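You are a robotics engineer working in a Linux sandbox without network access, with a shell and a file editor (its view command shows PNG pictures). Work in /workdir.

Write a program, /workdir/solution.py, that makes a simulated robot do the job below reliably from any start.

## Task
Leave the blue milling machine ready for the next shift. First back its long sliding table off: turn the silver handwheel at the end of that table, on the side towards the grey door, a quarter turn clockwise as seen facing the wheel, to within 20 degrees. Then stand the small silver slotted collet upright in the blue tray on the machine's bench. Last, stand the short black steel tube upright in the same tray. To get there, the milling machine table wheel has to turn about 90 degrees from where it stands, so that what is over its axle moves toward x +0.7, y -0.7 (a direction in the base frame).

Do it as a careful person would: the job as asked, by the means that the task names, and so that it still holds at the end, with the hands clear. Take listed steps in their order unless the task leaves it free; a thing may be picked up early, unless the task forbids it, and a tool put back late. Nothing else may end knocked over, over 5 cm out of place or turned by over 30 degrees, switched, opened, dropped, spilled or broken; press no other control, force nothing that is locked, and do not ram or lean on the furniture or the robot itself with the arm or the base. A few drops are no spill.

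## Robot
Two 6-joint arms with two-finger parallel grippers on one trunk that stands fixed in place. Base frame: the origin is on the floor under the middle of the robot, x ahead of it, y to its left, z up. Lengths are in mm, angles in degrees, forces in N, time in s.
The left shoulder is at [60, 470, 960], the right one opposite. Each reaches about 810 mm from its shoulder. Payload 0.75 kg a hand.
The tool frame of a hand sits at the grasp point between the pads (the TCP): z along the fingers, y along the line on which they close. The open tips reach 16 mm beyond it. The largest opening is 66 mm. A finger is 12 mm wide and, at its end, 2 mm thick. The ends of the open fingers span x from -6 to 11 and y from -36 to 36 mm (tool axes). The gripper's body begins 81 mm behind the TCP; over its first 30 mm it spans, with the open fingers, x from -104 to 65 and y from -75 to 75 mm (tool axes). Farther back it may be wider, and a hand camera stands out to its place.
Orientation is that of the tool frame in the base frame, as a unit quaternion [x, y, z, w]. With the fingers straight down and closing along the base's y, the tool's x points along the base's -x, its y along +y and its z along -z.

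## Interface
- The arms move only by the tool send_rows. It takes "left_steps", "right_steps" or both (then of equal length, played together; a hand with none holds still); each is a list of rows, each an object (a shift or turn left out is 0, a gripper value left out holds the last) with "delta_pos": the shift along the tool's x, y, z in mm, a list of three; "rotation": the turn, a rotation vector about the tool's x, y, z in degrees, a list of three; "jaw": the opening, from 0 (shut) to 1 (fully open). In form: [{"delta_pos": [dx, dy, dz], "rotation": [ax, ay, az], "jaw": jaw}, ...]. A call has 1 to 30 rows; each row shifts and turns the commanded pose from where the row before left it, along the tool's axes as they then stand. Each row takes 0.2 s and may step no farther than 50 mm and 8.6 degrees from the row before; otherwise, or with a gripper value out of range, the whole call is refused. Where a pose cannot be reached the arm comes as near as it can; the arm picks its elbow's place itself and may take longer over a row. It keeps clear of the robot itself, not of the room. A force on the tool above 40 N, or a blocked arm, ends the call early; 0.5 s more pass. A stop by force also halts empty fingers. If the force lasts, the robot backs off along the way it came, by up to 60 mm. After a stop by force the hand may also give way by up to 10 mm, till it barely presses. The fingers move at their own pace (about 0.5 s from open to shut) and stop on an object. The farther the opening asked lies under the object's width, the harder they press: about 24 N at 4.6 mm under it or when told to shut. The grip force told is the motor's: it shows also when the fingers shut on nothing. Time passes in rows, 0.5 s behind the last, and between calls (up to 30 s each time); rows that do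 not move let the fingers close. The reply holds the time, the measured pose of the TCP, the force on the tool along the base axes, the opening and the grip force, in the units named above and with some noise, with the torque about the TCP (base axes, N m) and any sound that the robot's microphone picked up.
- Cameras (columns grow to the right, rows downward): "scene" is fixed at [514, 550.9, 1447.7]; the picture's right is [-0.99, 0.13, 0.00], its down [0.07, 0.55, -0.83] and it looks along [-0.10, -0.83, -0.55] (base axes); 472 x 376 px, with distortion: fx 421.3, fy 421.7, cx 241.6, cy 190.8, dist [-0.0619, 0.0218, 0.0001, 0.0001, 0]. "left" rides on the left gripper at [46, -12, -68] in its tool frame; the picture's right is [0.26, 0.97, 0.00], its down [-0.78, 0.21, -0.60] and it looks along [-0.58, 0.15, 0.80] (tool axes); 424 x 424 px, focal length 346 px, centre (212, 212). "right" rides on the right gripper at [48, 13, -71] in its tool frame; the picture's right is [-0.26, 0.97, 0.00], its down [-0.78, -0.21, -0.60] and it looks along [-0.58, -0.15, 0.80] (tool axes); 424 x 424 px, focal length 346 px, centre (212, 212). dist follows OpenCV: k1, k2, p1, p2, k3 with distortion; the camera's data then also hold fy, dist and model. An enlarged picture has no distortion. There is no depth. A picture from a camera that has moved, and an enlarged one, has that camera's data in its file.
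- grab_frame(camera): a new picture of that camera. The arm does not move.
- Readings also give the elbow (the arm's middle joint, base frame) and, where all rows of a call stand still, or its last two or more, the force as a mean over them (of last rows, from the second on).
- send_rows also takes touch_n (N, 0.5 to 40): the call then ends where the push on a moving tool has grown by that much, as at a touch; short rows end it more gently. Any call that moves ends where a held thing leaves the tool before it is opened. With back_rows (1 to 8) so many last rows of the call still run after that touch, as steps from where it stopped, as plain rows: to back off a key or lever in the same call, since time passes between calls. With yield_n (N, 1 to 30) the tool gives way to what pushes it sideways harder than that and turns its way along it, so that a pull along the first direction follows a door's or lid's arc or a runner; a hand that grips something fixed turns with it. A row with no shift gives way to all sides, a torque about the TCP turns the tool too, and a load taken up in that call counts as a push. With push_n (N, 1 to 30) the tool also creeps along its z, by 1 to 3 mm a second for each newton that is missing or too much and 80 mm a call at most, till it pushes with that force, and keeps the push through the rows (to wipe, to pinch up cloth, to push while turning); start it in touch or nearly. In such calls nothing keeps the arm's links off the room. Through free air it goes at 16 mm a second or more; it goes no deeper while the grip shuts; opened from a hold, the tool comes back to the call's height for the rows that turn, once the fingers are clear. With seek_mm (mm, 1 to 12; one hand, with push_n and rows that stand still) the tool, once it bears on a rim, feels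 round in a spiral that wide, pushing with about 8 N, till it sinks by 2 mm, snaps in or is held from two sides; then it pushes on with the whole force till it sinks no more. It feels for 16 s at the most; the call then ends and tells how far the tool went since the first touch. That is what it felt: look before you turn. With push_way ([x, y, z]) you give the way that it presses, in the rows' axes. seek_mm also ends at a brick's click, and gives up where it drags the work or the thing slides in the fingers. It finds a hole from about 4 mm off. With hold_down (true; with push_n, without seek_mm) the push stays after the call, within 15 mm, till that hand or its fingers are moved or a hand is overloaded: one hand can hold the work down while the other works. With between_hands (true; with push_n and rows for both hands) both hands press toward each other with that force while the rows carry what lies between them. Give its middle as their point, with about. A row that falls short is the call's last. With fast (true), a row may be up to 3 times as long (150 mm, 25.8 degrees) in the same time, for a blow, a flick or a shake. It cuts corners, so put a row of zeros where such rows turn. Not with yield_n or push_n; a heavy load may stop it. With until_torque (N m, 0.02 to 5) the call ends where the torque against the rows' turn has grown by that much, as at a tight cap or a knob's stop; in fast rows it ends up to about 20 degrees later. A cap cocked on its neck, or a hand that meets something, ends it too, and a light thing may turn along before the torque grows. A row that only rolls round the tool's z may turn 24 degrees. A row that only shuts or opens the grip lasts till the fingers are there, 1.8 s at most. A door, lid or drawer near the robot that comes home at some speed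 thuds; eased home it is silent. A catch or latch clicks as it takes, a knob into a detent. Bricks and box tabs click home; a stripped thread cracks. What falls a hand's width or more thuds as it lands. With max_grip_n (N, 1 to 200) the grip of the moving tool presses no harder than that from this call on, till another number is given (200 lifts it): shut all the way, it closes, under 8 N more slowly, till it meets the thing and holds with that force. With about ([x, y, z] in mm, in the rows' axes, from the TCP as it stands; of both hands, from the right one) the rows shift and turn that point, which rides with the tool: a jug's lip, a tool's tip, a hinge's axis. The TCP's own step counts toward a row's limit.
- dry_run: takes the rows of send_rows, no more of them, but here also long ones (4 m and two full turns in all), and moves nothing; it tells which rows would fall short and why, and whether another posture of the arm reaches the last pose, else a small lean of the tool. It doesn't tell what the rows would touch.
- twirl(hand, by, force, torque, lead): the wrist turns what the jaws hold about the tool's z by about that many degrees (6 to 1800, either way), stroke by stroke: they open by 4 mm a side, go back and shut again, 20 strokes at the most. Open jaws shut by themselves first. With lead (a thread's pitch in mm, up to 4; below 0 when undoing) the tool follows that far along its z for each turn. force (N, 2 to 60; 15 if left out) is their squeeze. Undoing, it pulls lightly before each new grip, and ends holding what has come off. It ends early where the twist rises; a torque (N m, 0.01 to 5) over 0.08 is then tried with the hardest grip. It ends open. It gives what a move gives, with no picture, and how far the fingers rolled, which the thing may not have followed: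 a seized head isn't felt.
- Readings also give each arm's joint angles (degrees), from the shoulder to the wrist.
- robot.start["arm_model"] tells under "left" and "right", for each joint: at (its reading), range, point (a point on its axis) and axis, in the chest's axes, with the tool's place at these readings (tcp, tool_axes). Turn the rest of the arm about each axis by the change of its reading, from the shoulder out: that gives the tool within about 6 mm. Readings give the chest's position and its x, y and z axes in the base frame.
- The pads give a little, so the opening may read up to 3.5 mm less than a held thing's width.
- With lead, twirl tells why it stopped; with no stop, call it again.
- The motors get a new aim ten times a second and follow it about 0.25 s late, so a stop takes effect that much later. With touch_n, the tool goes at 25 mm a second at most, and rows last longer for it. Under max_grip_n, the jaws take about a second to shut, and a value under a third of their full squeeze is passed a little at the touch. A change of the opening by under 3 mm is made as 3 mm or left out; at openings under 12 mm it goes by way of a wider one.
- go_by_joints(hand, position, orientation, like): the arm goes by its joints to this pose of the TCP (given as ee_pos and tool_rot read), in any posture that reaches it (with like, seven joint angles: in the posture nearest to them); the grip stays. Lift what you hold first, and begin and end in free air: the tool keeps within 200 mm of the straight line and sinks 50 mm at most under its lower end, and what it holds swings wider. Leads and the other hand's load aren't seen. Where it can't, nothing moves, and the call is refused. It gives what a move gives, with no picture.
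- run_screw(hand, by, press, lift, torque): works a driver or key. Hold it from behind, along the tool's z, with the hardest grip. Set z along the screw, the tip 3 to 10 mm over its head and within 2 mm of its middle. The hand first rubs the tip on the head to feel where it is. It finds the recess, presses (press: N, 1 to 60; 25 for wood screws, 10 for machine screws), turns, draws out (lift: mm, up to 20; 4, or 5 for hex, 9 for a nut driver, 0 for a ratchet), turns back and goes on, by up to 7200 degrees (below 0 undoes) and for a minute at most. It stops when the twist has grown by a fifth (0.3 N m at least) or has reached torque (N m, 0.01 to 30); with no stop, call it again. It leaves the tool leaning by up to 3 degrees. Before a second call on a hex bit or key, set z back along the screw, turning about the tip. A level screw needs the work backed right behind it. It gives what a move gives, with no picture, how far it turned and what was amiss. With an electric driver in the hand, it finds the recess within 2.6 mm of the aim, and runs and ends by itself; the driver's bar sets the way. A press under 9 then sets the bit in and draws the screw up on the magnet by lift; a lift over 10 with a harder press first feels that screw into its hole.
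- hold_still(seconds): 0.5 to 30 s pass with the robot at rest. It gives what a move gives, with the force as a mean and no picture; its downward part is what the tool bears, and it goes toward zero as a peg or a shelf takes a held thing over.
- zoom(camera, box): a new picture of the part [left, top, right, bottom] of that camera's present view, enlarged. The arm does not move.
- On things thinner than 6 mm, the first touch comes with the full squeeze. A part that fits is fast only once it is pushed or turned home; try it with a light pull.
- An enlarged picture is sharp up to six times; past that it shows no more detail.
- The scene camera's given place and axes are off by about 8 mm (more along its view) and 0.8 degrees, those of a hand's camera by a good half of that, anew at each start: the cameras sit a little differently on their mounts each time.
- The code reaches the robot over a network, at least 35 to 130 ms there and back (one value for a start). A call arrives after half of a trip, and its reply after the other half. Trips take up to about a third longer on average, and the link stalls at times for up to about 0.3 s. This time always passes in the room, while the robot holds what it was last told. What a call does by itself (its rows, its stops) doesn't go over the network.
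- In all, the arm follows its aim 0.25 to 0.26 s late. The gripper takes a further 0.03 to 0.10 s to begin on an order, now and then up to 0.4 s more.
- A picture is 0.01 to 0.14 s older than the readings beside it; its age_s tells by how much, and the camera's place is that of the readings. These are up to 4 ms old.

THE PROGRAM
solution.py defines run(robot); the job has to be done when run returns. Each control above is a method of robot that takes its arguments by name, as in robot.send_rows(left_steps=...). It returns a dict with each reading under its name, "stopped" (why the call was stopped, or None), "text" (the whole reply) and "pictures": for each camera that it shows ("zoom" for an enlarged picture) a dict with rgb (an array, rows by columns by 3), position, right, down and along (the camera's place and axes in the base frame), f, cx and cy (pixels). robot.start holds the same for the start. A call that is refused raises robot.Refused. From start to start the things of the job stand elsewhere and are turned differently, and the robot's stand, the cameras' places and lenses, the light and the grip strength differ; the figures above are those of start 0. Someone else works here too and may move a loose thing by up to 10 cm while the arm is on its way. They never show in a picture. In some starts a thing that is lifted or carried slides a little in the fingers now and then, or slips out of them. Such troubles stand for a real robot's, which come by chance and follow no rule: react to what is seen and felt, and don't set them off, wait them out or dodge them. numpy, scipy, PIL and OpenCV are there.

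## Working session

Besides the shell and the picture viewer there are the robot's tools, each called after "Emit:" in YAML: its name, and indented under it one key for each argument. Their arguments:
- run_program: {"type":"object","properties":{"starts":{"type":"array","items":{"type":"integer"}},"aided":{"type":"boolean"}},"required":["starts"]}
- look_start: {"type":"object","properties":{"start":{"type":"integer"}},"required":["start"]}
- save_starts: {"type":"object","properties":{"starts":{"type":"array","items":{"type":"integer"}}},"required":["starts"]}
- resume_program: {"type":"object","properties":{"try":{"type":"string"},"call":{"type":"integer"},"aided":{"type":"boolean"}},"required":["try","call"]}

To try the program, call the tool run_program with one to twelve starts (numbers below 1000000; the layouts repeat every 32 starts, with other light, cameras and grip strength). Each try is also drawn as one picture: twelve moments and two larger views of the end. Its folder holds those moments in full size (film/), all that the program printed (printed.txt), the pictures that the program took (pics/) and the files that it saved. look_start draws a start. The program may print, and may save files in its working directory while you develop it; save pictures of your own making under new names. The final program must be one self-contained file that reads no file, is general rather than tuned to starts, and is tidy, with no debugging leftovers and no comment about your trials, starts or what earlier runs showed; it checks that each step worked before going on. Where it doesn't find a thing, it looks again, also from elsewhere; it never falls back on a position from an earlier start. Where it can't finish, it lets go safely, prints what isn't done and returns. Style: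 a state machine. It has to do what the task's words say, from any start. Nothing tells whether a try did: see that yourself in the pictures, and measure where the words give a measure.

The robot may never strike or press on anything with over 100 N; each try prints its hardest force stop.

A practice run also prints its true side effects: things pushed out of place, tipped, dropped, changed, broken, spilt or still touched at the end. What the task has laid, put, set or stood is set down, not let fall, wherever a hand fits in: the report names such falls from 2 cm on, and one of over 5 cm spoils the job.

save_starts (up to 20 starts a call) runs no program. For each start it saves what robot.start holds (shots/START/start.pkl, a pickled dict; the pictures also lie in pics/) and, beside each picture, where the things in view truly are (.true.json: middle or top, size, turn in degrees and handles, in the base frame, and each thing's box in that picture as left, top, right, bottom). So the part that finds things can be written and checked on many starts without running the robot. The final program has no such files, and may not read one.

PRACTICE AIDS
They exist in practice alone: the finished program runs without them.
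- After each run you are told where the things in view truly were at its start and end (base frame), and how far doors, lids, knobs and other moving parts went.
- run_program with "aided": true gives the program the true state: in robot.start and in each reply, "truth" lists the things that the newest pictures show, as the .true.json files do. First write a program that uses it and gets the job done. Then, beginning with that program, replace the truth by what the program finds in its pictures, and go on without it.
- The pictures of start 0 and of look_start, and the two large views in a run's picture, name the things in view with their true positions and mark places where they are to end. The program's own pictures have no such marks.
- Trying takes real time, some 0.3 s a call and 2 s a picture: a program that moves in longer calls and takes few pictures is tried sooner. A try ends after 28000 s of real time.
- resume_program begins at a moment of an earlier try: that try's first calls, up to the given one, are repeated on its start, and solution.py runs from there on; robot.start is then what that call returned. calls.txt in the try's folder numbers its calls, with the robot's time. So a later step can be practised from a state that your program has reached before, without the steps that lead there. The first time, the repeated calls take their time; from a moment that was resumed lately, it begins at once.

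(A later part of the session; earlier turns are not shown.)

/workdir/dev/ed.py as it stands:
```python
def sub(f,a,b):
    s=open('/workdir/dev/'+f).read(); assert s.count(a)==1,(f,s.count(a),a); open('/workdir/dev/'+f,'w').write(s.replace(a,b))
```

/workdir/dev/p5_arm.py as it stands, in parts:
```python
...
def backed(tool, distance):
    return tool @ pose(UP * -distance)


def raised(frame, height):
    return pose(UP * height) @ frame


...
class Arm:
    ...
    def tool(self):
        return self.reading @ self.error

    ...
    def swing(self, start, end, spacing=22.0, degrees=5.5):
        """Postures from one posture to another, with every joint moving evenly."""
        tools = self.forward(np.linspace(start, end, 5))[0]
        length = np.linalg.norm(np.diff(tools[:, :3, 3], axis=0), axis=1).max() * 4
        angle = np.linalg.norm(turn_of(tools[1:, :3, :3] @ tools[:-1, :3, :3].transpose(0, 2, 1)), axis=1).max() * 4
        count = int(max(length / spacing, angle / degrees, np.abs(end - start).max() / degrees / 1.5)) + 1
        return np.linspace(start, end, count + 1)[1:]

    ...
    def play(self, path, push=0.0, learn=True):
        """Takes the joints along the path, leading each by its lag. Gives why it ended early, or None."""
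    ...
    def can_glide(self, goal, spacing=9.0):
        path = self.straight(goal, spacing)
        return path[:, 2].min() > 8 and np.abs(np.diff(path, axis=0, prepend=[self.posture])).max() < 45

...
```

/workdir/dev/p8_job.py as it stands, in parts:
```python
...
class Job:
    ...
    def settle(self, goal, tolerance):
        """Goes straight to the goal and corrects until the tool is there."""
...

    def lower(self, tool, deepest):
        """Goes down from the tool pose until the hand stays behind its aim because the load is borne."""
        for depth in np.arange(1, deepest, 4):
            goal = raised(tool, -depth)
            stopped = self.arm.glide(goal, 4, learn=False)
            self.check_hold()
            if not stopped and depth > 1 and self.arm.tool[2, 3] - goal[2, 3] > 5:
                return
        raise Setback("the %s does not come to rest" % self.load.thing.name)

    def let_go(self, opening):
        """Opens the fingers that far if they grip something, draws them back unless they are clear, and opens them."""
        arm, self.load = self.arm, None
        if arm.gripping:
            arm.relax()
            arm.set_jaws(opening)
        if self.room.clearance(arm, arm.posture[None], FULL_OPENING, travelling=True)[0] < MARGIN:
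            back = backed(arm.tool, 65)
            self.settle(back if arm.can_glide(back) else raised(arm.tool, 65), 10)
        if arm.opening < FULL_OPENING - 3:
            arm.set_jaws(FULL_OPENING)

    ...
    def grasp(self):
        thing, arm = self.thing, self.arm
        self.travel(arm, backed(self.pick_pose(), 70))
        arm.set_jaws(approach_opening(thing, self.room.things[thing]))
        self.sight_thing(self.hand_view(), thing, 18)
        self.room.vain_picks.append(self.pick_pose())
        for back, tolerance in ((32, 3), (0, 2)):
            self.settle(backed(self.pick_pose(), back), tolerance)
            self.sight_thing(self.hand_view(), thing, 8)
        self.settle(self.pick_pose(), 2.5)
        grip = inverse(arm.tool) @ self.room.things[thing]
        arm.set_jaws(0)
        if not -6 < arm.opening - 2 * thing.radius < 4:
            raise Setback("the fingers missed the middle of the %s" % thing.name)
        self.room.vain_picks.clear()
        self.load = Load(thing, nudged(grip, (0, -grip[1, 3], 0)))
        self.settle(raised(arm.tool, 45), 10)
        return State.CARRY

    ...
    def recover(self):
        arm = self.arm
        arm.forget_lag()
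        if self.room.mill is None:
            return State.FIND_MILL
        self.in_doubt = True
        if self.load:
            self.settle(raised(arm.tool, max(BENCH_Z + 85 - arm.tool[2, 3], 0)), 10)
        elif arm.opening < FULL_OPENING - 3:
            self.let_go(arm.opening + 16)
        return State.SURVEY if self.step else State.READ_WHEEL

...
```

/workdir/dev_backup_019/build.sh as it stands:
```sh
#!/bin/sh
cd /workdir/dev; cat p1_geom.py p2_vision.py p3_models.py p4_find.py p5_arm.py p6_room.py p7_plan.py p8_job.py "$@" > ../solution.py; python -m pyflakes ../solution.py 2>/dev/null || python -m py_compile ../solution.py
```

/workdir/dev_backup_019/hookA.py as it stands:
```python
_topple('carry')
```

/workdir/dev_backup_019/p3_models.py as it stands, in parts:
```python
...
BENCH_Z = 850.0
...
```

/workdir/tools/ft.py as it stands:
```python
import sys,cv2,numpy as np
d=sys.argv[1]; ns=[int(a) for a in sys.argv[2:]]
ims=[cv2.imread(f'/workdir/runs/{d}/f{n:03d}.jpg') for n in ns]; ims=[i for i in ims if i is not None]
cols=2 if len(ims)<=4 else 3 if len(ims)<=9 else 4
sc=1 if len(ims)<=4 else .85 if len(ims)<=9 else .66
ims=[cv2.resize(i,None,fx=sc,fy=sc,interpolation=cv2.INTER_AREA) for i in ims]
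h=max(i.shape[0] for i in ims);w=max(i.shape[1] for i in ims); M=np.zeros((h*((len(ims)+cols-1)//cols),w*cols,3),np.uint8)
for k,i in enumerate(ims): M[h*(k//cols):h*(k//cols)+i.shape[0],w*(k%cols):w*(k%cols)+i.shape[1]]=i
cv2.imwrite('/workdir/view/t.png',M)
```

```bash
cd /workdir/runs; grep -v '^      t' 020_start31/log.txt | tail -48 | cut -c1-150; grep -n -B4 -A3 -m1 '^RECOVER' 020_start13/log.txt | cut -c1-200
```

```text
    #69 track tube_edges 0.85/1.00 at [ 269.7 -191.2  880. ] moved [ 0.3 -0.   0. ] [ 0.   0.  -1.5] hand [-1.3  0.   0.3] [-0.1  0.2  0.2]
    #70 track tube_edges 0.83/1.00 at [ 270.1 -191.2  880. ] moved [ 0.3 -0.   0. ] [ 0.   0.  -3.1] hand [-1.3  0.2  0.1] [0.1 0.2 0.3]
RECOVER cpu 46 err [ 2.3  4.3 -1. ] [-0.4 -0.4 -0.1]
SURVEY cpu 46 err [ 2.3  4.3 -1. ] [-0.4 -0.4 -0.1]
    #71 search tray_edges 0.72/1.00 (array([ 486.3, -177.7,  849.8]), array([-0., -0.,  1.]))
    #72 search collet_edges 0.47/1.00 (array([ 461.3, -163.9,  867.2]), array([0., 0., 1.]))
    #73 search tube_edges 0.36/0.96 (array([ 685.2, -159.8,  880.1]), array([0., 0., 1.]))
    #74 search collet_edges 0.74/1.00 (array([ 461.3, -163. ,  867.5]), array([ 0., -0.,  1.]))
    #75 search tube_edges 0.27/1.00 (array([ 458.5, -163.1,  879.6]), array([ 0., -0.,  1.]))
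    #76 search tube_edges 0.34/0.80 (array([497.6, -64. , 865.1]), array([ 1. ,  0. , -0.1]))
    #77 track tube_edges 0.35/0.80 at [497.6 -64.  865.1] moved [-0.1 -0.   0. ] [0.  0.9 0.6] hand [-0.  0.  0.] [0. 0. 0.]
    #78 track tube_edges 0.36/0.80 at [497.6 -64.  865.2] moved [ 0. -0.  0.] [0.  1.2 0.8] hand [-0.  0.  0.] [0. 0. 0.]
    #79 search tube_edges 0.26/1.00 (array([ 458.6, -163.4,  879.8]), array([ 0., -0.,  1.]))
    #80 search tube_edges 0.33/0.80 (array([497.7, -64. , 865.2]), array([ 1. ,  0. , -0.1]))
    #81 track tube_edges 0.31/0.80 at [497.8 -64.1 865.3] moved [ 0.1 -0.1  0.1] [-0.1  0.7  0.5] hand [-0.  0.  0.] [0. 0. 0.]
    #82 track tube_edges 0.31/0.80 at [498.  -64.  865.2] moved [0.2 0.  0. ] [-0.1  1.5  1. ] hand [-0.  0.  0.] [0. 0. 0.]
    #83 search tube_edges 0.29/1.00 (array([ 291.4, -264.7,  879.9]), array([ 0., -0.,  1.]))
    #84 search tube_edges 0.54/1.00 (array([ 254.4, -135.5,  865.3]), array([ 0.9,  0.5, -0. ]))
    #85 track tube_edges 0.55/1.00 at [ 254.4 -135.6  865.4] moved [ 0.1 -0.1  0.1] [ 0.3  0.  -0.1] hand [-0.  0.  0.] [0. 0. 0.]
    #86 track tube_edges 0.55/1.00 at [ 254.4 -135.6  865.4] moved [ 0.1 -0.1  0.2] [ 0.3  0.1 -0.1] hand [-0.  0.  0.] [0. 0. 0.]
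PLAN cpu 52 err [ 2.3  4.3 -1. ] [-0.4 -0.4 -0.1]
  plan 4.7 right lean 55 [[  82.4   68.   130.4 -104.2   42.9  -31.3]] [[ 40.2  51.4  77.8 -36.6  45.3  69.9]]
APPROACH cpu 53 err [ 2.3  4.3 -1. ] [-0.4 -0.4 -0.1]
    #87 track tube_edges 0.75/1.00 at [ 250.3 -134.   865.3] moved [-4.   1.6  0. ] [-1.   1.2 -1.1] hand [ 0.8 -0.3  0.4] [ 0.2 -0.7  0.1]
GRASP cpu 53 err [ 2.1  3.5 -1.3] [ 0.1 -0.9 -0.2]
    #88 track tube_edges 0.76/0.83 at [ 258.3 -140.1  865.3] moved [ 8.  -6.2  0. ] [-0.2 -0.6  0.3] hand [-6.4  4.9  0.5] [1.  1.1 2.2]
    #89 track tube_edges 0.72/1.00 at [ 258.7 -140.   865.3] moved [0.4 0.1 0. ] [-0.5  0.9  0.2] hand [-1.4 -0.6 -0.9] [ 0.  0. -0.]
    #90 track tube_edges 0.74/1.00 at [ 259.  -139.9  865.3] moved [0.3 0.1 0. ] [-8.1 -4.4  0.3] hand [-1.1 -0.2 -0.7] [0.9 0.6 0. ]
CARRY cpu 54 err [-2.4 -4.  -5.8] [ 3.3 -1.7  0.5]
    #91 track tube_edges 0.68/0.94 at [ 255.9 -140.1  911.3] moved [ 0.3 -0.2  0.7] [ 1.2 -0.2 -0.4] hand [ 0.  0. -0.] [0. 0. 0.]
SET_DOWN cpu 54 err [-2.4 -4.  -5.8] [ 3.3 -1.7  0.5]
    #92 track tray_edges 0.67/0.85 at [ 490.6 -181.6  850. ] moved [-0.3  0.4 -0. ] [ 0.   0.  -0.2] hand [-0.  0. -0.] [0. 0. 0.]
    #93 track tray_edges 0.63/0.24 at [ 491.2 -183.5  850. ] moved [ 0.3 -1.4  0. ] [0. 0. 0.] hand [-0.3  1.1 -0.5] [ 3.9 -0.2  2.1]
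    #94 track tube_edges 0.71/0.94 at [ 524.2 -179.6  939.5] moved [ 0.   0.1 -0.2] [-0.2 -0.1 -1.7] hand [ 0. -0. -0.] [0. 0. 0.]
    #95 track tray_edges 0.67/0.27 at [ 490.5 -183.4  850. ] moved [-0.7  0.   0. ] [0. 0. 0.] hand [ 2.1 -0.1 -3.5] [ 1.  -0.8  1.2]
    #96 track tube_edges 0.68/0.93 at [ 528.3 -189.   910.3] moved [ 0.1  0.2 -0.2] [-0.3 -0.3 -1.9] hand [ 0. -0. -0.] [0. 0. 0.]
    #97 track tray_edges 0.75/0.14 at [ 490.6 -183.1  850. ] moved [0.1 0.4 0. ] [0. 0. 0.] hand [-0.5 -2.6  0.8] [ 3.6 -0.7 -0.1]
    #98 track tube_edges 0.69/0.94 at [ 525.  -192.   893.7] moved [-0.1  0.2 -0.1] [-0.  -0.2 -1.3] hand [ 0. -0. -0.] [0. 0. 0.]
RELEASE cpu 56 err [-1.9 -5.2 -2. ] [-5.6 -1.6  2.7]
    #99 track tray_edges none
    #100 track tube_edges 0.65/0.94 at [ 528.  -188.6  886.5] moved [-0.2  0.1 -0.1] [ 0.   0.2 -2.4] hand [ 0. -0. -0.] [0. 0. 0.]
CHECK cpu 56 err [-1.9 -5.2 -2. ] [-5.6 -1.6  2.7]
    #101 track tray_edges 0.60/0.85 at [ 482.9 -176.8  850. ] moved [-7.7  6.3  0. ] [0. 0. 0.] hand [ 4.  -3.3  3. ] [-2.1 -2.1  3.8]
    #102 track collet_edges 0.70/1.00 at [ 461.2 -165.7  871.5] moved [ 1.7 -1.7  0. ] [ 0.   0.  -0.7] hand [-1.3  1.4 -7.9] [-0.7 -0.2  0.2]
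    #103 track tray_edges 0.74/0.62 at [ 486.9 -177.1  850. ] moved [2.2 1.5 0. ] [0. 0. 0.] hand [-1.2 -0.8  2.9] [-0.2 -2.6 -1.5]
    #104 track tube_edges 0.77/1.00 at [ 526.4 -183.8  884.5] moved [ 2.1 -1.   0. ] [-0.  -0.  -1.2] hand [-1.6  0.8 -5.6] [-0.6 -1.8  0.5]
WITHDRAW cpu 57 err [ 1.3 -4.8  6. ] [ 1.  -0.8 -0.1]
REPORT cpu 57 err [ 1.3 -4.8  6. ] [ 1.  -0.8 -0.1]
92-      t 129.1 r 3 at [337.9 -56.1 882.1] q [ 60.  57.  86. -13.  44.  23.] lead [-0.   0.2  0.   0.1 -0.5  0. ] F [ -7. -10.  -1.] 22.3 32.7 [86.6] 
93-      t 131.1 r 7 at [336.3 -56.6 920.5] q [ 60.  60.  83. -11.  51.  20.] lead [-0.1  2.2 -0.6  0.5 -0.1 -0.4] F [ -2.  -1. -11.] 22.3 33.2 [86.6] 
94-      t 134.8 r 15 at [340.2 -53.2 904.5] q [ 55.  27.  27.   4. 112.   9.] lead [-0.   0.5  0.7  0.3 -0.6 -0.4] F [-22. -29.  -5.] 22.1 33.4 [86.6] 
95-      t 136.2 r 3 at [340.5 -52.7 904.4] q [ 55.  27.  27.   4. 112.   9.] lead [ 0.   0.8  1.2  0.2 -0.9  0. ] F [-18. -26.  -4.] 35.9 0.2 [86.6] 
96:RECOVER cpu 26 err [-6.4  3.   3.4] [-2.8 -0.1  5.5]
97-  SETBACK the right arm cannot go there on a straight line
98-RECOVER cpu 26 err [-6.4  3.   3.4] [-2.8 -0.1  5.5]
99-  SETBACK the right arm cannot go there on a straight line
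```

```bash
cd /workdir/runs; python ../tools/ft.py 020_start31 69 84 87 88 91 104
```

```text
(no output)
```

View /workdir/view/t.png

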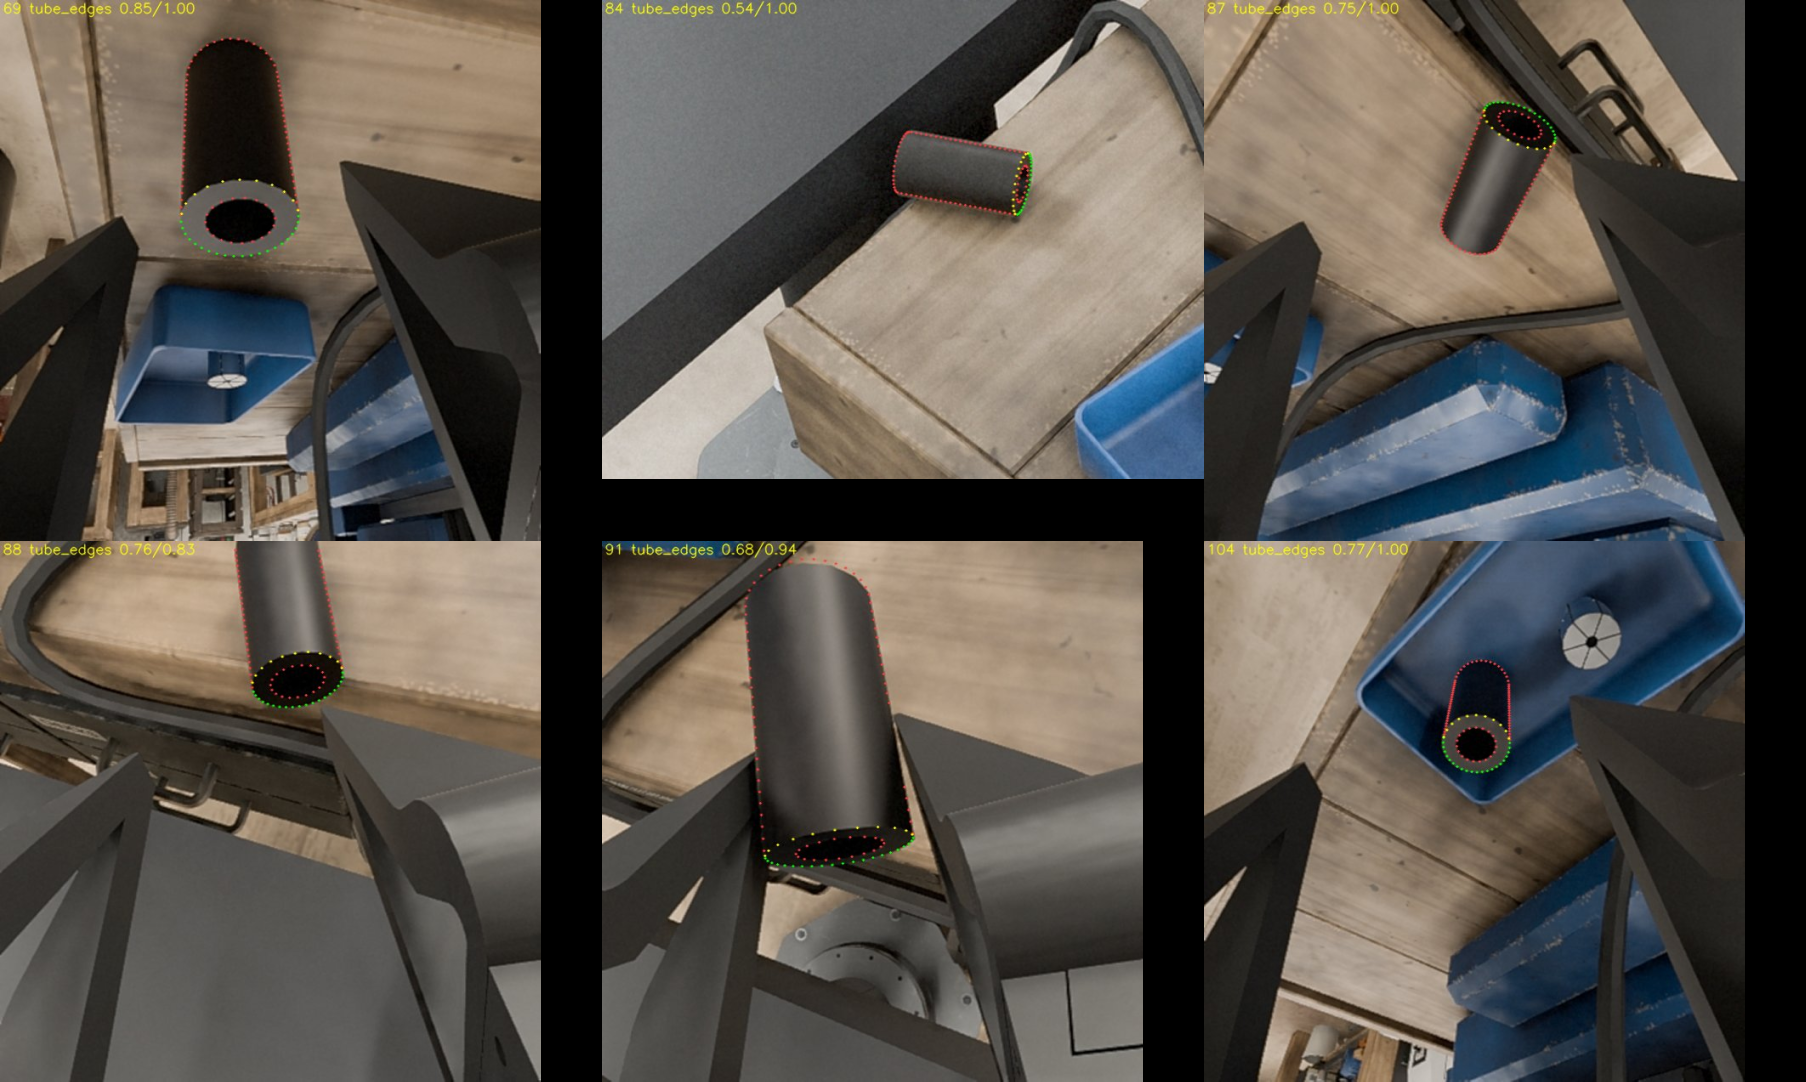

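```bash
cd /workdir/dev; python - <<'EOF'
from ed import sub
sub('p8_job.py','''            back = backed(arm.tool, 65)
            self.settle(back if arm.can_glide(back) else raised(arm.tool, 65), 10)
''','''            self.get_clear(backed(arm.tool, 65))
''')
sub('p8_job.py','''    def lower(self, tool''','''    def get_clear(self, goal):
        """Goes straight to the goal or, if the arm cannot, swings up from its shoulder."""
        if self.arm.can_glide(goal):
            self.settle(goal, 10)
        else:
            self.arm.play(self.arm.swing(self.arm.posture, self.arm.posture + [0, 8, 0, 0, 0, 0]))

    def lower(self, tool''')
sub('p8_job.py','''            self.settle(raised(arm.tool, max(BENCH_Z + 85 - arm.tool[2, 3], 0)), 10)
''','''            self.get_clear(raised(arm.tool, max(BENCH_Z + 85 - arm.tool[2, 3], 0)))
''')
sub('p8_job.py','''        self.settle(raised(arm.tool, 45), 10)
''','''        self.get_clear(raised(arm.tool, 45))
''')
EOF
./build.sh log.py topple.py hookA.py
```

```text
(no output)
```

Emit:
run_program:
  starts: [13,1,10,18,27]

```text
start 13: the program ran to its end; ended at 665 s after 298 calls; force stops 0; side effects: bush tipped; bush was dropped, not set down; picture: runs/021_start13/film.png
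truly, at the start (base frame, mm): milling machine table wheel middle [676.0, -395.0, 1046.0], turned to -0.0 degrees (shut -7200.0, open 7200.0); collet middle [332.0, -65.0, 867.0], turned -125.0 degrees; out tray top [542.0, -230.0, 855.0], turned 166.0 degrees; steel spacer middle [465.0, -41.0, 880.0], turned -177.0 degrees; dispatch tray middle [542.0, -230.0, 871.0], turned 166.0 degrees
truly, at the end (base frame, mm): milling machine table wheel middle [675.0, -395.0, 1053.0], turned to 92.3 degrees (shut -7200.0, open 7200.0); collet middle [521.0, -224.0, 872.0], turned -77.0 degrees; out tray top [542.0, -230.0, 855.0], turned 166.0 degrees; steel spacer middle [443.0, -113.0, 864.0], turned -74.0 degrees; dispatch tray middle [542.0, -230.0, 871.0], turned 166.0 degrees
truly, parts that move: milling machine table wheel turns from -7200 (shut) to 7200 (open) degrees: -0 at the start, -0.7 to 92.3 on the way, 92.3 at the end; milling machine cross wheel turns from -2400 (shut) to 4800 (open) degrees: -0 at the start, -0 to -0 on the way, -0 at the end; milling machine table slides from -60 (shut) to 60 (open) mm: -0 at the start, -0 to 0.8 on the way, 0.8 at the end; milling machine vice jaw slides from -1 (shut) to 46 (open) mm: -0 at the start, -0 to -0 on the way, -0 at the end; mill drawer unit chucks drawer slides from 0 (shut) to 257 (open) mm: 0 at the start, 0 to 0 on the way, 0 at the end; mill drawer unit parallels drawer slides from 0 (shut) to 257 (open) mm: 0 at the start, 0 to 0 on the way, 0 at the end
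GRASP: the collet is not where it was
hook: dropped collet
CARRY: the collet has left the fingers
  stop: 170.6 stopped in row 4 (right hand): the held thing left the tool; the comma [ 42.  37.  35.  13. 104.  14.]
CARRY: the collet has left the fingers
hook: no tilt
hook: dropped tube
CARRY: the tube has left the fingers
  stop: 286.2 stopped in row 4 (right hand): the held thing left the tool; the comma [ 39.  48.  56.   1.  58. -11.]
CARRY: the tube has left the fingers
GRASP: the tube is not where it was
GRASP: the tube is not where it was
GRASP: the tube is not where it was
GRASP: the tube is not where it was
GRASP: the tube is not where it was
GRASP: the tube is not where it was
GRASP: the tube is not where it was
GRASP: the tube is not where it was
GRASP: the tube is not where it was
GRASP: the tube is not where it was
GRASP: the tube is not where it was
Not done: stand the tube in the tray; see that both stand.
end: setbacks 16 cpu 131 {'tube': array([ 450., -120.,  865.]), 'collet': array([ 528., -229.,  872.])}

start 1: the program ran to its end; ended at 576 s after 351 calls; force stops 5, the hardest at 40 N; side effects: none; picture: runs/021_start1/film.png
truly, at the start (base frame, mm): milling machine table wheel middle [807.0, -152.0, 1046.0], turned to -0.0 degrees (shut -7200.0, open 7200.0); collet middle [348.0, -96.0, 867.0], turned 42.0 degrees; steel spacer middle [410.0, -36.0, 880.0], turned -40.0 degrees; dispatch tray middle [470.0, -131.0, 871.0], turned 8.0 degrees
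truly, at the end (base frame, mm): milling machine table wheel middle [807.0, -153.0, 1053.0], turned to 96.4 degrees (shut -7200.0, open 7200.0); collet middle [386.0, -73.0, 867.0], turned 37.0 degrees; out tray top [483.0, -130.0, 855.0], turned 7.0 degrees; steel spacer middle [412.0, -34.0, 880.0], turned -42.0 degrees; chip brush middle [357.0, 550.0, 854.0], turned -86.0 degrees
truly, parts that move: milling machine table wheel turns from -7200 (shut) to 7200 (open) degrees: -0 at the start, -0 to 96.5 on the way, 96.4 at the end; milling machine cross wheel turns from -2400 (shut) to 4800 (open) degrees: -0 at the start, -0 to -0 on the way, -0 at the end; milling machine table slides from -60 (shut) to 60 (open) mm: -0 at the start, -0 to 0.8 on the way, 0.8 at the end; milling machine vice jaw slides from -1 (shut) to 46 (open) mm: 0 at the start, 0 to 0 on the way, 0 at the end; mill drawer unit chucks drawer slides from 0 (shut) to 257 (open) mm: 0 at the start, 0 to 0 on the way, 0 at the end; mill drawer unit parallels drawer slides from 0 (shut) to 257 (open) mm: 0 at the start, 0 to 0 on the way, 0 at the end; milling machine saddle slides from -20 (shut) to 40 (open) mm: -0 at the start, -0 to -0 on the way, -0 at the end
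  stop: 36.4 stopped in row 4 (right hand): the force on the tool passed its limit  [ 23.  24.  22. -32.  28. -50.]
  stop: 38.0 stopped in row 5 (right hand): the force on the tool passed its limit  [ 24.  25.  22. -33.  30. -48.]
  stop: 39.2 stopped in row 4 (right hand): the force on the tool passed its limit  [ 24.  25.  24. -35.  29. -47.]
  stop: 40.7 stopped in row 5 (right hand): the force on the tool passed its limit  [ 24.  25.  23. -36.  31. -46.]
  stop: 42.3 stopped in row 5 (right hand): the force on the tool passed its limit  [ 25.  26.  23. -37.  32. -45.]
READ_WHEEL: the crank is not where it was
hook: dropped collet
CARRY: the collet has left the fingers
GRASP: the right hand stays 15 mm from its aim
SET_DOWN: the tray is not where it was
CHECK: the collet does not stand in the tray
SET_DOWN: the tray is not where it was
SET_DOWN: the tray is not where it was
SET_DOWN: the tray is not where it was
SET_DOWN: the tray is not where it was
SET_DOWN: the tray is not where it was
SET_DOWN: the tray is not where it was
SET_DOWN: the tray is not where it was
SET_DOWN: the tray is not where it was
SET_DOWN: the tray is not where it was
SET_DOWN: the tray is not where it was
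Not done: stand the collet in the tray; stand the tube in the tray; see that both stand.
end: setbacks 15 cpu 206 {'tube': array([407., -31., 880.]), 'collet': array([ 416., -227., 1019.])}

start 10: the program ran to its end; ended at 989 s after 498 calls; force stops 0; side effects: bush tipped; bush was dropped, not set down; picture: runs/021_start10/film.png
truly, at the start (base frame, mm): milling machine table wheel middle [676.0, -395.0, 1046.0], turned to -0.0 degrees (shut -7200.0, open 7200.0); collet middle [435.0, -86.0, 867.0], turned 8.0 degrees; out tray top [584.0, -229.0, 855.0], turned 29.0 degrees; steel spacer middle [383.0, 20.0, 880.0], turned 53.0 degrees; dispatch tray middle [584.0, -229.0, 871.0], turned 29.0 degrees
truly, at the end (base frame, mm): milling machine table wheel middle [675.0, -395.0, 1053.0], turned to 91.7 degrees (shut -7200.0, open 7200.0); collet middle [565.0, -240.0, 872.0], turned -145.0 degrees; out tray top [584.0, -229.0, 855.0], turned 29.0 degrees; steel spacer middle [142.0, 150.0, 60.0], turned -78.0 degrees; dispatch tray middle [584.0, -229.0, 871.0], turned 29.0 degrees
truly, parts that move: milling machine table wheel turns from -7200 (shut) to 7200 (open) degrees: -0 at the start, -0.9 to 91.7 on the way, 91.7 at the end; milling machine table slides from -60 (shut) to 60 (open) mm: -0 at the start, -0 to 0.8 on the way, 0.8 at the end; mill drawer unit chucks drawer slides from 0 (shut) to 257 (open) mm: 0 at the start, 0 to 0 on the way, 0 at the end; mill drawer unit parallels drawer slides from 0 (shut) to 257 (open) mm: 0 at the start, 0 to 0 on the way, 0 at the end; milling machine saddle slides from -20 (shut) to 40 (open) mm: -0 at the start, -0 to -0 on the way, -0 at the end; milling machine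 cross wheel turns from -2400 (shut) to 4800 (open) degrees: -0 at the start, -0 to -0 on the way, -0 at the end; milling machine vice jaw slides from -1 (shut) to 46 (open) mm: -0 at the start, -0 to -0 on the way, -0 at the end; milling machine spindle turns from 0 (shut) to 360 (open) degrees: 0 at the start, 0 to 0 on the way, 0 at the end
hook: no tilt
hook: dropped collet
CARRY: the collet has left the fingers
hook: dropped tube
CARRY: the tube has left the fingers
PLAN: no arm can take the tube
PLAN: no arm can take the tube
PLAN: no arm can take the tube
PLAN: no arm can take the tube
SURVEY: the tube is not to be found
PLAN: no arm can take the tube
PLAN: no arm can take the tube
PLAN: no arm can take the tube
APPROACH: the tube is not where it was
GRASP: the tube is not where it was
APPROACH: the tube is not where it was
SURVEY: the tube is not to be found
Not done: stand the tube in the tray; see that both stand.
end: setbacks 14 cpu 296 {'tube': array([504., -10., 880.]), 'collet': array([ 552., -219.,  872.])}

start 18: the program ran to its end; ended at 392 s after 225 calls; force stops 0; side effects: none; picture: runs/021_start18/film.png
truly, at the start (base frame, mm): milling machine table wheel middle [807.0, -152.0, 1046.0], turned to -0.0 degrees (shut -7200.0, open 7200.0); collet middle [308.0, -37.0, 867.0], turned -48.0 degrees; out tray top [624.0, -104.0, 855.0], turned -146.0 degrees; steel spacer middle [303.0, 82.0, 880.0], turned -2.0 degrees; dispatch tray middle [624.0, -104.0, 871.0], turned -146.0 degrees
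truly, at the end (base frame, mm): milling machine table wheel middle [806.0, -152.0, 1052.0], turned to 87.8 degrees (shut -7200.0, open 7200.0); collet middle [607.0, -116.0, 872.0], turned 180.0 degrees; out tray top [624.0, -104.0, 855.0], turned -146.0 degrees; steel spacer middle [654.0, -82.0, 885.0], turned 118.0 degrees
truly, parts that move: milling machine table wheel turns from -7200 (shut) to 7200 (open) degrees: -0 at the start, -0 to 87.8 on the way, 87.8 at the end; milling machine cross wheel turns from -2400 (shut) to 4800 (open) degrees: -0 at the start, -0.1 to -0 on the way, -0.1 at the end; milling machine table slides from -60 (shut) to 60 (open) mm: 0.4 at the start, 0.4 to 0.7 on the way, 0.7 at the end; mill drawer unit chucks drawer slides from 0 (shut) to 257 (open) mm: 0 at the start, 0 to 0 on the way, 0 at the end; mill drawer unit parallels drawer slides from 0 (shut) to 257 (open) mm: 0 at the start, 0 to 0 on the way, 0 at the end; milling machine saddle slides from -20 (shut) to 40 (open) mm: -0 at the start, -0 to -0 on the way, -0 at the end; milling machine vice jaw slides from -1 (shut) to 46 (open) mm: 0 at the start, 0 to 0 on the way, 0 at the end
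hook: dropped collet
CARRY: the collet has left the fingers
CHECK: the collet does not stand in the tray
hook: dropped tube
CARRY: the tube has left the fingers
APPROACH: the tube is not where it was
Done: the wheel is turned by 89 degrees, and the collet and the tube stand in the tray.
end: setbacks 4 cpu 72 {'tube': array([655., -87., 884.]), 'collet': array([ 612., -116.,  872.])}

start 27: the program ran to its end; ended at 1127 s after 487 calls; force stops 0; side effects: collet tipped; collet on the floor; collet was dropped, not set down; collet was let fall 86 cm into its place; picture: runs/021_start27/film.png
truly, at the start (base frame, mm): milling machine table wheel middle [747.0, -325.0, 1046.0], turned to -0.0 degrees (shut -7200.0, open 7200.0); collet middle [438.0, 55.0, 867.0], turned -125.0 degrees; out tray top [628.0, -148.0, 855.0], turned 18.0 degrees; steel spacer middle [549.0, -63.0, 880.0], turned -75.0 degrees; dispatch tray middle [628.0, -148.0, 871.0], turned 18.0 degrees
truly, at the end (base frame, mm): milling machine table wheel middle [745.0, -325.0, 1053.0], turned to 92.5 degrees (shut -7200.0, open 7200.0); out tray top [628.0, -148.0, 855.0], turned 18.0 degrees; steel spacer middle [549.0, -63.0, 880.0], turned -75.0 degrees
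truly, parts that move: milling machine table wheel turns from -7200 (shut) to 7200 (open) degrees: -0 at the start, -0.2 to 98.5 on the way, 92.5 at the end; milling machine table slides from -60 (shut) to 60 (open) mm: -0 at the start, -0 to 0.8 on the way, 0.8 at the end; milling machine vice jaw slides from -1 (shut) to 46 (open) mm: -0 at the start, -0 to -0 on the way, -0 at the end; milling machine cross wheel turns from -2400 (shut) to 4800 (open) degrees: -0 at the start, -0 to -0 on the way, -0 at the end; mill drawer unit chucks drawer slides from 0 (shut) to 257 (open) mm: 0 at the start, 0 to 0 on the way, 0 at the end; mill drawer unit parallels drawer slides from 0 (shut) to 257 (open) mm: 0 at the start, 0 to 0 on the way, 0 at the end; milling machine saddle slides from -20 (shut) to 40 (open) mm: -0 at the start, -0 to -0 on the way, -0 at the end
hook: no tilt
hook: dropped collet
CARRY: the collet has left the fingers
PLAN: no arm can take the collet
APPROACH: the collet is not where it was
PLAN: no arm can take the collet
PLAN: no arm can take the collet
PLAN: no arm can take the collet
SURVEY: the collet is not to be found
SURVEY: the collet is not to be found
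SURVEY: the collet is not to be found
PLAN: no arm can take the collet
SURVEY: the collet is not to be found
PLAN: no arm can take the collet
PLAN: no arm can take the collet
Not done: stand the collet in the tray; stand the tube in the tray; see that both stand.
end: setbacks 13 cpu 473 {'tube': array([545., -59., 880.]), 'collet': array([1000., -312.,  862.])}
```

```bash
cd /workdir/runs; grep -v '^      t' 021_start1/log.txt | grep -n '' | sed -n '/SETBACK the right hand stays/,$p' | head -75 | cut -c1-170
```

```text
68:  SETBACK the right hand stays 15 mm from its aim
69:RECOVER cpu 34 err [ 0.1 -0.7  1.1] [ 0.6 -1.3 -2. ]
70:SURVEY cpu 34 err [ 0.1 -0.7  1.1] [ 0.6 -1.3 -2. ]
71:    #36 search tray_edges 0.75/1.00 (array([ 466.7, -125.5,  849.5]), array([0., 0., 1.]))
72:    #37 search collet_edges 0.32/0.94 (array([434.6,  -9.9, 867.2]), array([-0.,  0.,  1.]))
73:    #38 search tube_edges 0.78/1.00 (array([406. , -30. , 881.2]), array([-0., -0.,  1.]))
74:    #39 search collet_edges 0.19/0.84 (array([436.6, -36.1, 867. ]), array([-0., -0.,  1.]))
75:    #40 search collet_edges 0.37/1.00 (array([378.2, -10.5, 862.1]), array([-0.9,  0.5,  0. ]))
76:    #41 track collet_edges 0.38/1.00 at [378.6 -10.  861.9] moved [ 0.4  0.5 -0.1] [-48.5  28.3   2.4] hand [0. 0. 0.] [0. 0. 0.]
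77:    #42 track collet_edges 0.38/1.00 at [376.4 -11.3 861.8] moved [-1.7 -0.8 -0.3] [ 43.7 -27.7   1.2] hand [0. 0. 0.] [0. 0. 0.]
78:    #43 search collet_edges 0.23/0.84 (array([387.8, -14.9, 867. ]), array([-0., -0.,  1.]))
79:    #44 search collet_edges 0.43/0.81 (array([394.4,  11.6, 862.1]), array([-0.8,  0.7, -0.1]))
80:    #45 track collet_edges 0.43/0.83 at [398.7   8.3 862.1] moved [ 4.2 -3.3 -0. ] [-2.8  3.9  0.1] hand [0. 0. 0.] [0. 0. 0.]
81:    #46 track collet_edges none
82:    #47 search collet_edges 0.23/0.84 (array([387.7, -14.9, 867. ]), array([-0., -0.,  1.]))
83:    #48 search collet_edges 0.50/1.00 (array([343.8, -90.4, 863.3]), array([1. , 0.1, 0.1]))
84:    #49 track collet_edges 0.61/1.00 at [343.6 -90.6 863.9] moved [-0.2 -0.2  0.6] [25.5  2.6  1.3] hand [0. 0. 0.] [0. 0. 0.]
85:    #50 track collet_edges 0.35/1.00 at [346.1 -90.3 863.8] moved [2.3 0.1 0.5] [-35.8  -7.   -1.6] hand [0. 0. 0.] [0. 0. 0.]
86:PLAN cpu 43 err [ 0.1 -0.7  1.1] [ 0.6 -1.3 -2. ]
87:  plan 31.6 right lean 20 [[46.8 34.8 50.6 13.2 91.3 39.9]] [[ 19.1  20.2  39.2  70.1  59.  -95. ]]
88:APPROACH cpu 45 err [ 0.1 -0.7  1.1] [ 0.6 -1.3 -2. ]
89:    #51 track collet_edges 0.69/1.00 at [346.2 -88.9 862.2] moved [1.4 0.6 0. ] [1.5 0.3 0.4] hand [-0.3 -0.1 -0.3] [-0.2  0.1 -0.1]
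90:GRASP cpu 46 err [ 0.3 -0.6  1.4] [ 0.7 -1.  -1.9]
91:    #52 track collet_edges 0.69/1.00 at [347.1 -90.  862.2] moved [ 0.9 -1.1  0. ] [-0.6 -0.  -0.1] hand [-0.7  0.9  0.1] [ 0.3  0.2 -0.1]
92:    #53 track collet_edges 0.79/1.00 at [347.1 -90.1 862.2] moved [-0.1 -0.1  0. ] [ 0.3 -1.4 -0.3] hand [0.2 0.5 0.7] [-0.   0.4  0. ]
93:    #54 track collet_edges 0.73/1.00 at [347.1 -90.3 862.2] moved [ 0.  -0.2  0. ] [0.3 1.3 0.1] hand [-0.1  0.7  1.5] [-0.  -0.3 -0. ]
94:CARRY cpu 46 err [ 1.4  1.5 -0.6] [ 0.3 -0.7 -1.9]
95:    #55 track collet_edges 0.74/0.76 at [347.  -91.8 897.1] moved [ 0.2 -0.7  2.2] [2.7 0.6 2.1] hand [ 0. -0. -0.] [0. 0. 0.]
96:SET_DOWN cpu 47 err [ 1.4  1.5 -0.6] [ 0.3 -0.7 -1.9]
97:    #56 track tray_edges 0.61/1.00 at [ 479.2 -126.2  850.8] moved [10.2  0.1  0.8] [ 0.  0. -1.] hand [0. 0. 0.] [0. 0. 0.]
98:  SETBACK the tray is not where it was
99:RECOVER cpu 47 err [ 1.4  1.5 -0.6] [ 0.3 -0.7 -1.9]
100:SURVEY cpu 47 err [ 1.4  1.5 -0.6] [ 0.3 -0.7 -1.9]
101:    #57 search tray_edges 0.74/1.00 (array([ 482.7, -124.6,  849.5]), array([0., 0., 1.]))
102:CARRY cpu 50 err [ 1.4  1.5 -0.6] [ 0.3 -0.7 -1.9]
103:    #58 track collet_edges 0.72/0.76 at [ 621.5 -104.1  927.4] moved [-0.1 -0.3 -0.2] [ 1.   2.6 59.5] hand [0. 0. 0.] [0. 0. 0.]
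104:SET_DOWN cpu 50 err [ 1.4  1.5 -0.6] [ 0.3 -0.7 -1.9]
105:    #59 track tray_edges 0.49/0.76 at [ 480.4 -124.   849.6] moved [-2.3  0.5 -0.4] [ 0.   0.  -0.1] hand [0. 0. 0.] [0. 0. 0.]
106:    #60 track tray_edges 0.79/0.37 at [ 484.4 -128.2  850. ] moved [ 1.6 -3.6  0. ] [0. 0. 0.] hand [-1.3  2.9  4.9] [ 1.3 -0.4  1.7]
107:    #61 track collet_edges 0.76/0.76 at [376.6 -62.6 935.1] moved [ 0.3  0.1 -0.2] [ 0.5  0.8 -0.1] hand [ 0. -0.  0.] [0. 0. 0.]
108:    #62 track tray_edges 0.76/0.43 at [ 482.8 -128.6  850. ] moved [-1.5 -0.4  0. ] [0. 0. 0.] hand [ 4.8  1.3 -0.4] [ 0.5 -0.1 -0. ]
109:    #63 track collet_edges 0.75/0.76 at [385.4 -71.3 895.8] moved [ 0.2  0.2 -0.2] [ 0.9 -1.2  0.5] hand [ 0. -0.  0.] [0. 0. 0.]
110:    #64 track tray_edges none
111:    #65 track collet_edges 0.73/0.76 at [378.7 -74.5 875.1] moved [ 0.4 -0.4 -0.2] [-0.3 -1.4 57.8] hand [ 0. -0.  0.] [0. 0. 0.]
112:RELEASE cpu 51 err [-4.2  5.8  1.2] [-1.9 -1.4 -1. ]
113:    #66 track tray_edges none
114:    #67 track collet_edges 0.71/0.76 at [378.8 -72.2 866.7] moved [-1.3  0.1 -0.4] [ 0.4  2.1 -0.1] hand [ 0. -0.  0.] [0. 0. 0.]
115:CHECK cpu 51 err [-4.2  5.8  1.2] [-1.9 -1.4 -1. ]
116:    #68 track tray_edges 0.86/0.41 at [ 475.9 -124.1  850. ] moved [-7.   4.5  0. ] [0. 0. 0.] hand [ 3.7 -2.4 -0.1] [-0.8 -2.9  0.7]
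117:    #69 track collet_edges 0.65/1.00 at [372.7 -70.5 867. ] moved [-0.4 -2.7  0. ] [-0.   0.   0.1] hand [ 0.3  2.1 -1.3] [-1.4 -0.6 -0.1]
118:  SETBACK the collet does not stand in the tray
119:RECOVER cpu 52 err [-2.9  2.3  3.1] [ 0.6  1.9 -1.3]
120:SURVEY cpu 52 err [-2.9  2.3  3.1] [ 0.6  1.9 -1.3]
121:    #70 search tray_edges 0.75/1.00 (array([ 475. , -126.7,  849.5]), array([0., 0., 1.]))
122:    #71 search collet_edges 0.47/1.00 (array([368.7, -70.9, 867.3]), array([-0., -0.,  1.]))
123:    #72 search tube_edges 0.68/1.00 (array([401.6, -32.7, 881.5]), array([-0.,  0.,  1.]))
124:    #73 search collet_edges 0.74/1.00 (array([368.8, -70.7, 867.6]), array([ 0., -0.,  1.]))
125:PLAN cpu 56 err [-2.9  2.3  3.1] [ 0.6  1.9 -1.3]
126:  plan 3.0 right lean 25 [[ 61.4  52.4  80.9 -30.1  51.2  79.1]] [[ 31.5  48.6  73.3  29.6  57.9 -79.2]]
127:APPROACH cpu 57 err [-2.9  2.3  3.1] [ 0.6  1.9 -1.3]
128:    #74 track collet_edges 0.74/1.00 at [370.8 -70.1 867. ] moved [1.5 0.2 0. ] [ 0.   0.  -0.2] hand [-0.3 -0.  -0.7] [-0.2  0.2  0. ]
129:GRASP cpu 57 err [-2.9  2.6  3.7] [ 0.4  2.1 -1.4]
130:    #75 track collet_edges 0.77/1.00 at [372.2 -70.  867. ] moved [1.3 0.1 0. ] [ 0.   0.  -0.5] hand [-1.  -0.1  0.1] [-0.4 -1.6  0. ]
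131:    #76 track collet_edges 0.78/1.00 at [372.8 -70.  867. ] moved [ 0.6 -0.   0. ] [ 0.   0.  -0.4] hand [-2.4  0.1  1.4] [ 0.2 -0.3  0.1]
132:    #77 track collet_edges 0.78/1.00 at [373.2 -70.  867. ] moved [0.4 0.  0. ] [0.  0.  0.3] hand [-1.6 -0.   0.7] [-0.2 -0.2 -0. ]
133:CARRY cpu 58 err [ 0.6  2.6 -0.5] [ 0.8 -0.  -1.7]
134:    #78 track collet_edges 0.78/0.78 at [371.3 -71.3 907.9] moved [-0.1  0.3 -0.1] [-0.   0.1 -0. ] hand [ 0. -0. -0.] [0. 0. 0.]
135:SET_DOWN cpu 59 err [ 0.6  2.6 -0.5] [ 0.8 -0.  -1.7]
136:    #79 track tray_edges 0.14/0.26 at [ 479.8 -126.8  850.1] moved [ 0.9 -0.3  0.1] [ 0.   0.  -0.3] hand [-0.  0.  0.] [0. 0. 0.]
137:  SETBACK the tray is not where it was
138:RECOVER cpu 59 err [ 0.6  2.6 -0.5] [ 0.8 -0.  -1.7]
139:SURVEY cpu 59 err [ 0.6  2.6 -0.5] [ 0.8 -0.  -1.7]
140:    #80 search tray_edges 0.22/1.00 (array([297.7, -52.1, 850. ]), array([ 0., -0.,  1.]))
141:    #81 search tray_edges 0.21/0.63 (array([ 340.2, -148.4,  850.1]), array([ 0., -0.,  1.]))
142:    #82 search tray_edges 0.19/0.67 (array([ 340.4, -148.3,  850. ]), array([ 0., -0.,  1.]))
```

```bash
cd /workdir/runs; grep -v '^      t' 021_start13/log.txt | tail -32 | cut -c1-170
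```

```text
    #170 search tube_edges 0.26/0.99 (array([ 609.4, -247.6,  879.9]), array([ 0., -0.,  1.]))
    #171 search tube_edges 0.76/1.00 (array([ 451.4, -117.8,  865.3]), array([1. , 0.3, 0. ]))
    #172 track tube_edges 0.76/1.00 at [ 451.4 -118.   865.5] moved [ 0.  -0.2  0.2] [-0.1 -0.1 -0. ] hand [-0.  0.  0.] [0. 0. 0.]
    #173 track tube_edges 0.76/1.00 at [ 451.4 -118.   865.5] moved [ 0.  -0.1  0.1] [-0.1 -0.2 -0.2] hand [-0.  0.  0.] [0. 0. 0.]
PLAN cpu 123 err [-0.4 -4.2  0.4] [-1.4 -1.1  5.7]
  plan 4.2 right lean 66 [[  55.6   50.9  108.3 -123.4   44.2  -34.5]] [[24.4 47.  66.5 -3.  46.6 -1.8]]
APPROACH cpu 124 err [-0.4 -4.2  0.4] [-1.4 -1.1  5.7]
    #174 track tube_edges 0.70/1.00 at [ 451.1 -120.2  865.4] moved [-0.3 -2.2  0. ] [ 0.8 -0.4  0.3] hand [ 0.1  0.4 -2.5] [0.3 0.6 0. ]
GRASP cpu 124 err [-0.1 -3.6  2.9] [-1.7 -0.4  5.7]
    #175 track tube_edges 0.21/1.00 at [ 446.4 -120.4  865.4] moved [-4.7 -0.2  0. ] [ 1.4 -1.4  0.4] hand [3.7 0.2 1.7] [-0.  -0.6 -0.4]
  SETBACK the tube is not where it was
RECOVER cpu 125 err [-0.1 -3.6  2.9] [-1.7 -0.4  5.7]
SURVEY cpu 125 err [-0.1 -3.6  2.9] [-1.7 -0.4  5.7]
    #176 search tray_edges 0.72/1.00 (array([ 551.1, -237.1,  849.7]), array([-0.,  0.,  1.]))
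    #177 search collet_edges 0.41/1.00 (array([ 528.2, -225.7,  867.1]), array([ 0., -0.,  1.]))
    #178 search tube_edges 0.34/1.00 (array([ 316.3, -130.9,  879.8]), array([0., 0., 1.]))
    #179 search collet_edges 0.74/1.00 (array([ 528.5, -225.5,  867.6]), array([ 0., -0.,  1.]))
    #180 search tube_edges 0.27/1.00 (array([ 609.1, -249.8,  879.9]), array([ 0., -0.,  1.]))
    #181 search tube_edges 0.75/1.00 (array([ 451. , -120. ,  865.2]), array([1. , 0.2, 0. ]))
    #182 track tube_edges 0.76/1.00 at [ 451.  -120.2  865.5] moved [ 0.  -0.2  0.2] [ 1.5  0.3 -0.1] hand [0. 0. 0.] [0. 0. 0.]
    #183 track tube_edges 0.75/1.00 at [ 451.1 -120.2  865.5] moved [ 0.  -0.2  0.3] [ 1.5  0.3 -0.1] hand [0. 0. 0.] [0. 0. 0.]
PLAN cpu 129 err [-0.1 -3.6  2.9] [-1.7 -0.4  5.7]
  plan 4.4 right lean 66 [[  55.4   51.7  109.3 -124.3   43.6  -32.8]] [[24.3 47.8 67.6 -3.4 45.7 -1.6]]
APPROACH cpu 130 err [-0.1 -3.6  2.9] [-1.7 -0.4  5.7]
    #184 track tube_edges 0.69/1.00 at [ 450.4 -119.8  865.5] moved [-0.6  0.4  0. ] [0.7 1.4 0.9] hand [ 0.1 -0.1  3.3] [ 0.4 -1.  -0.3]
GRASP cpu 131 err [-0.6 -3.9 -0.3] [-1.1 -1.4  5.8]
    #185 track tube_edges 0.20/1.00 at [ 444.6 -120.2  865.5] moved [-5.8 -0.4  0. ] [ 0.8 -1.5  0.7] hand [4.6 0.3 2. ] [ 0.1 -0.8 -0.6]
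  SETBACK the tube is not where it was
PUT_ASIDE cpu 131 err [-0.6 -3.9 -0.3] [-1.1 -1.4  5.8]
PUT_DOWN cpu 131 err [-0.6 -3.9 -0.3] [-1.1 -1.4  5.8]
WITHDRAW cpu 131 err [-0.6 -3.9 -0.3] [-1.1 -1.4  5.8]
REPORT cpu 131 err [-0.6 -3.9 -0.3] [-1.1 -1.4  5.8]
```

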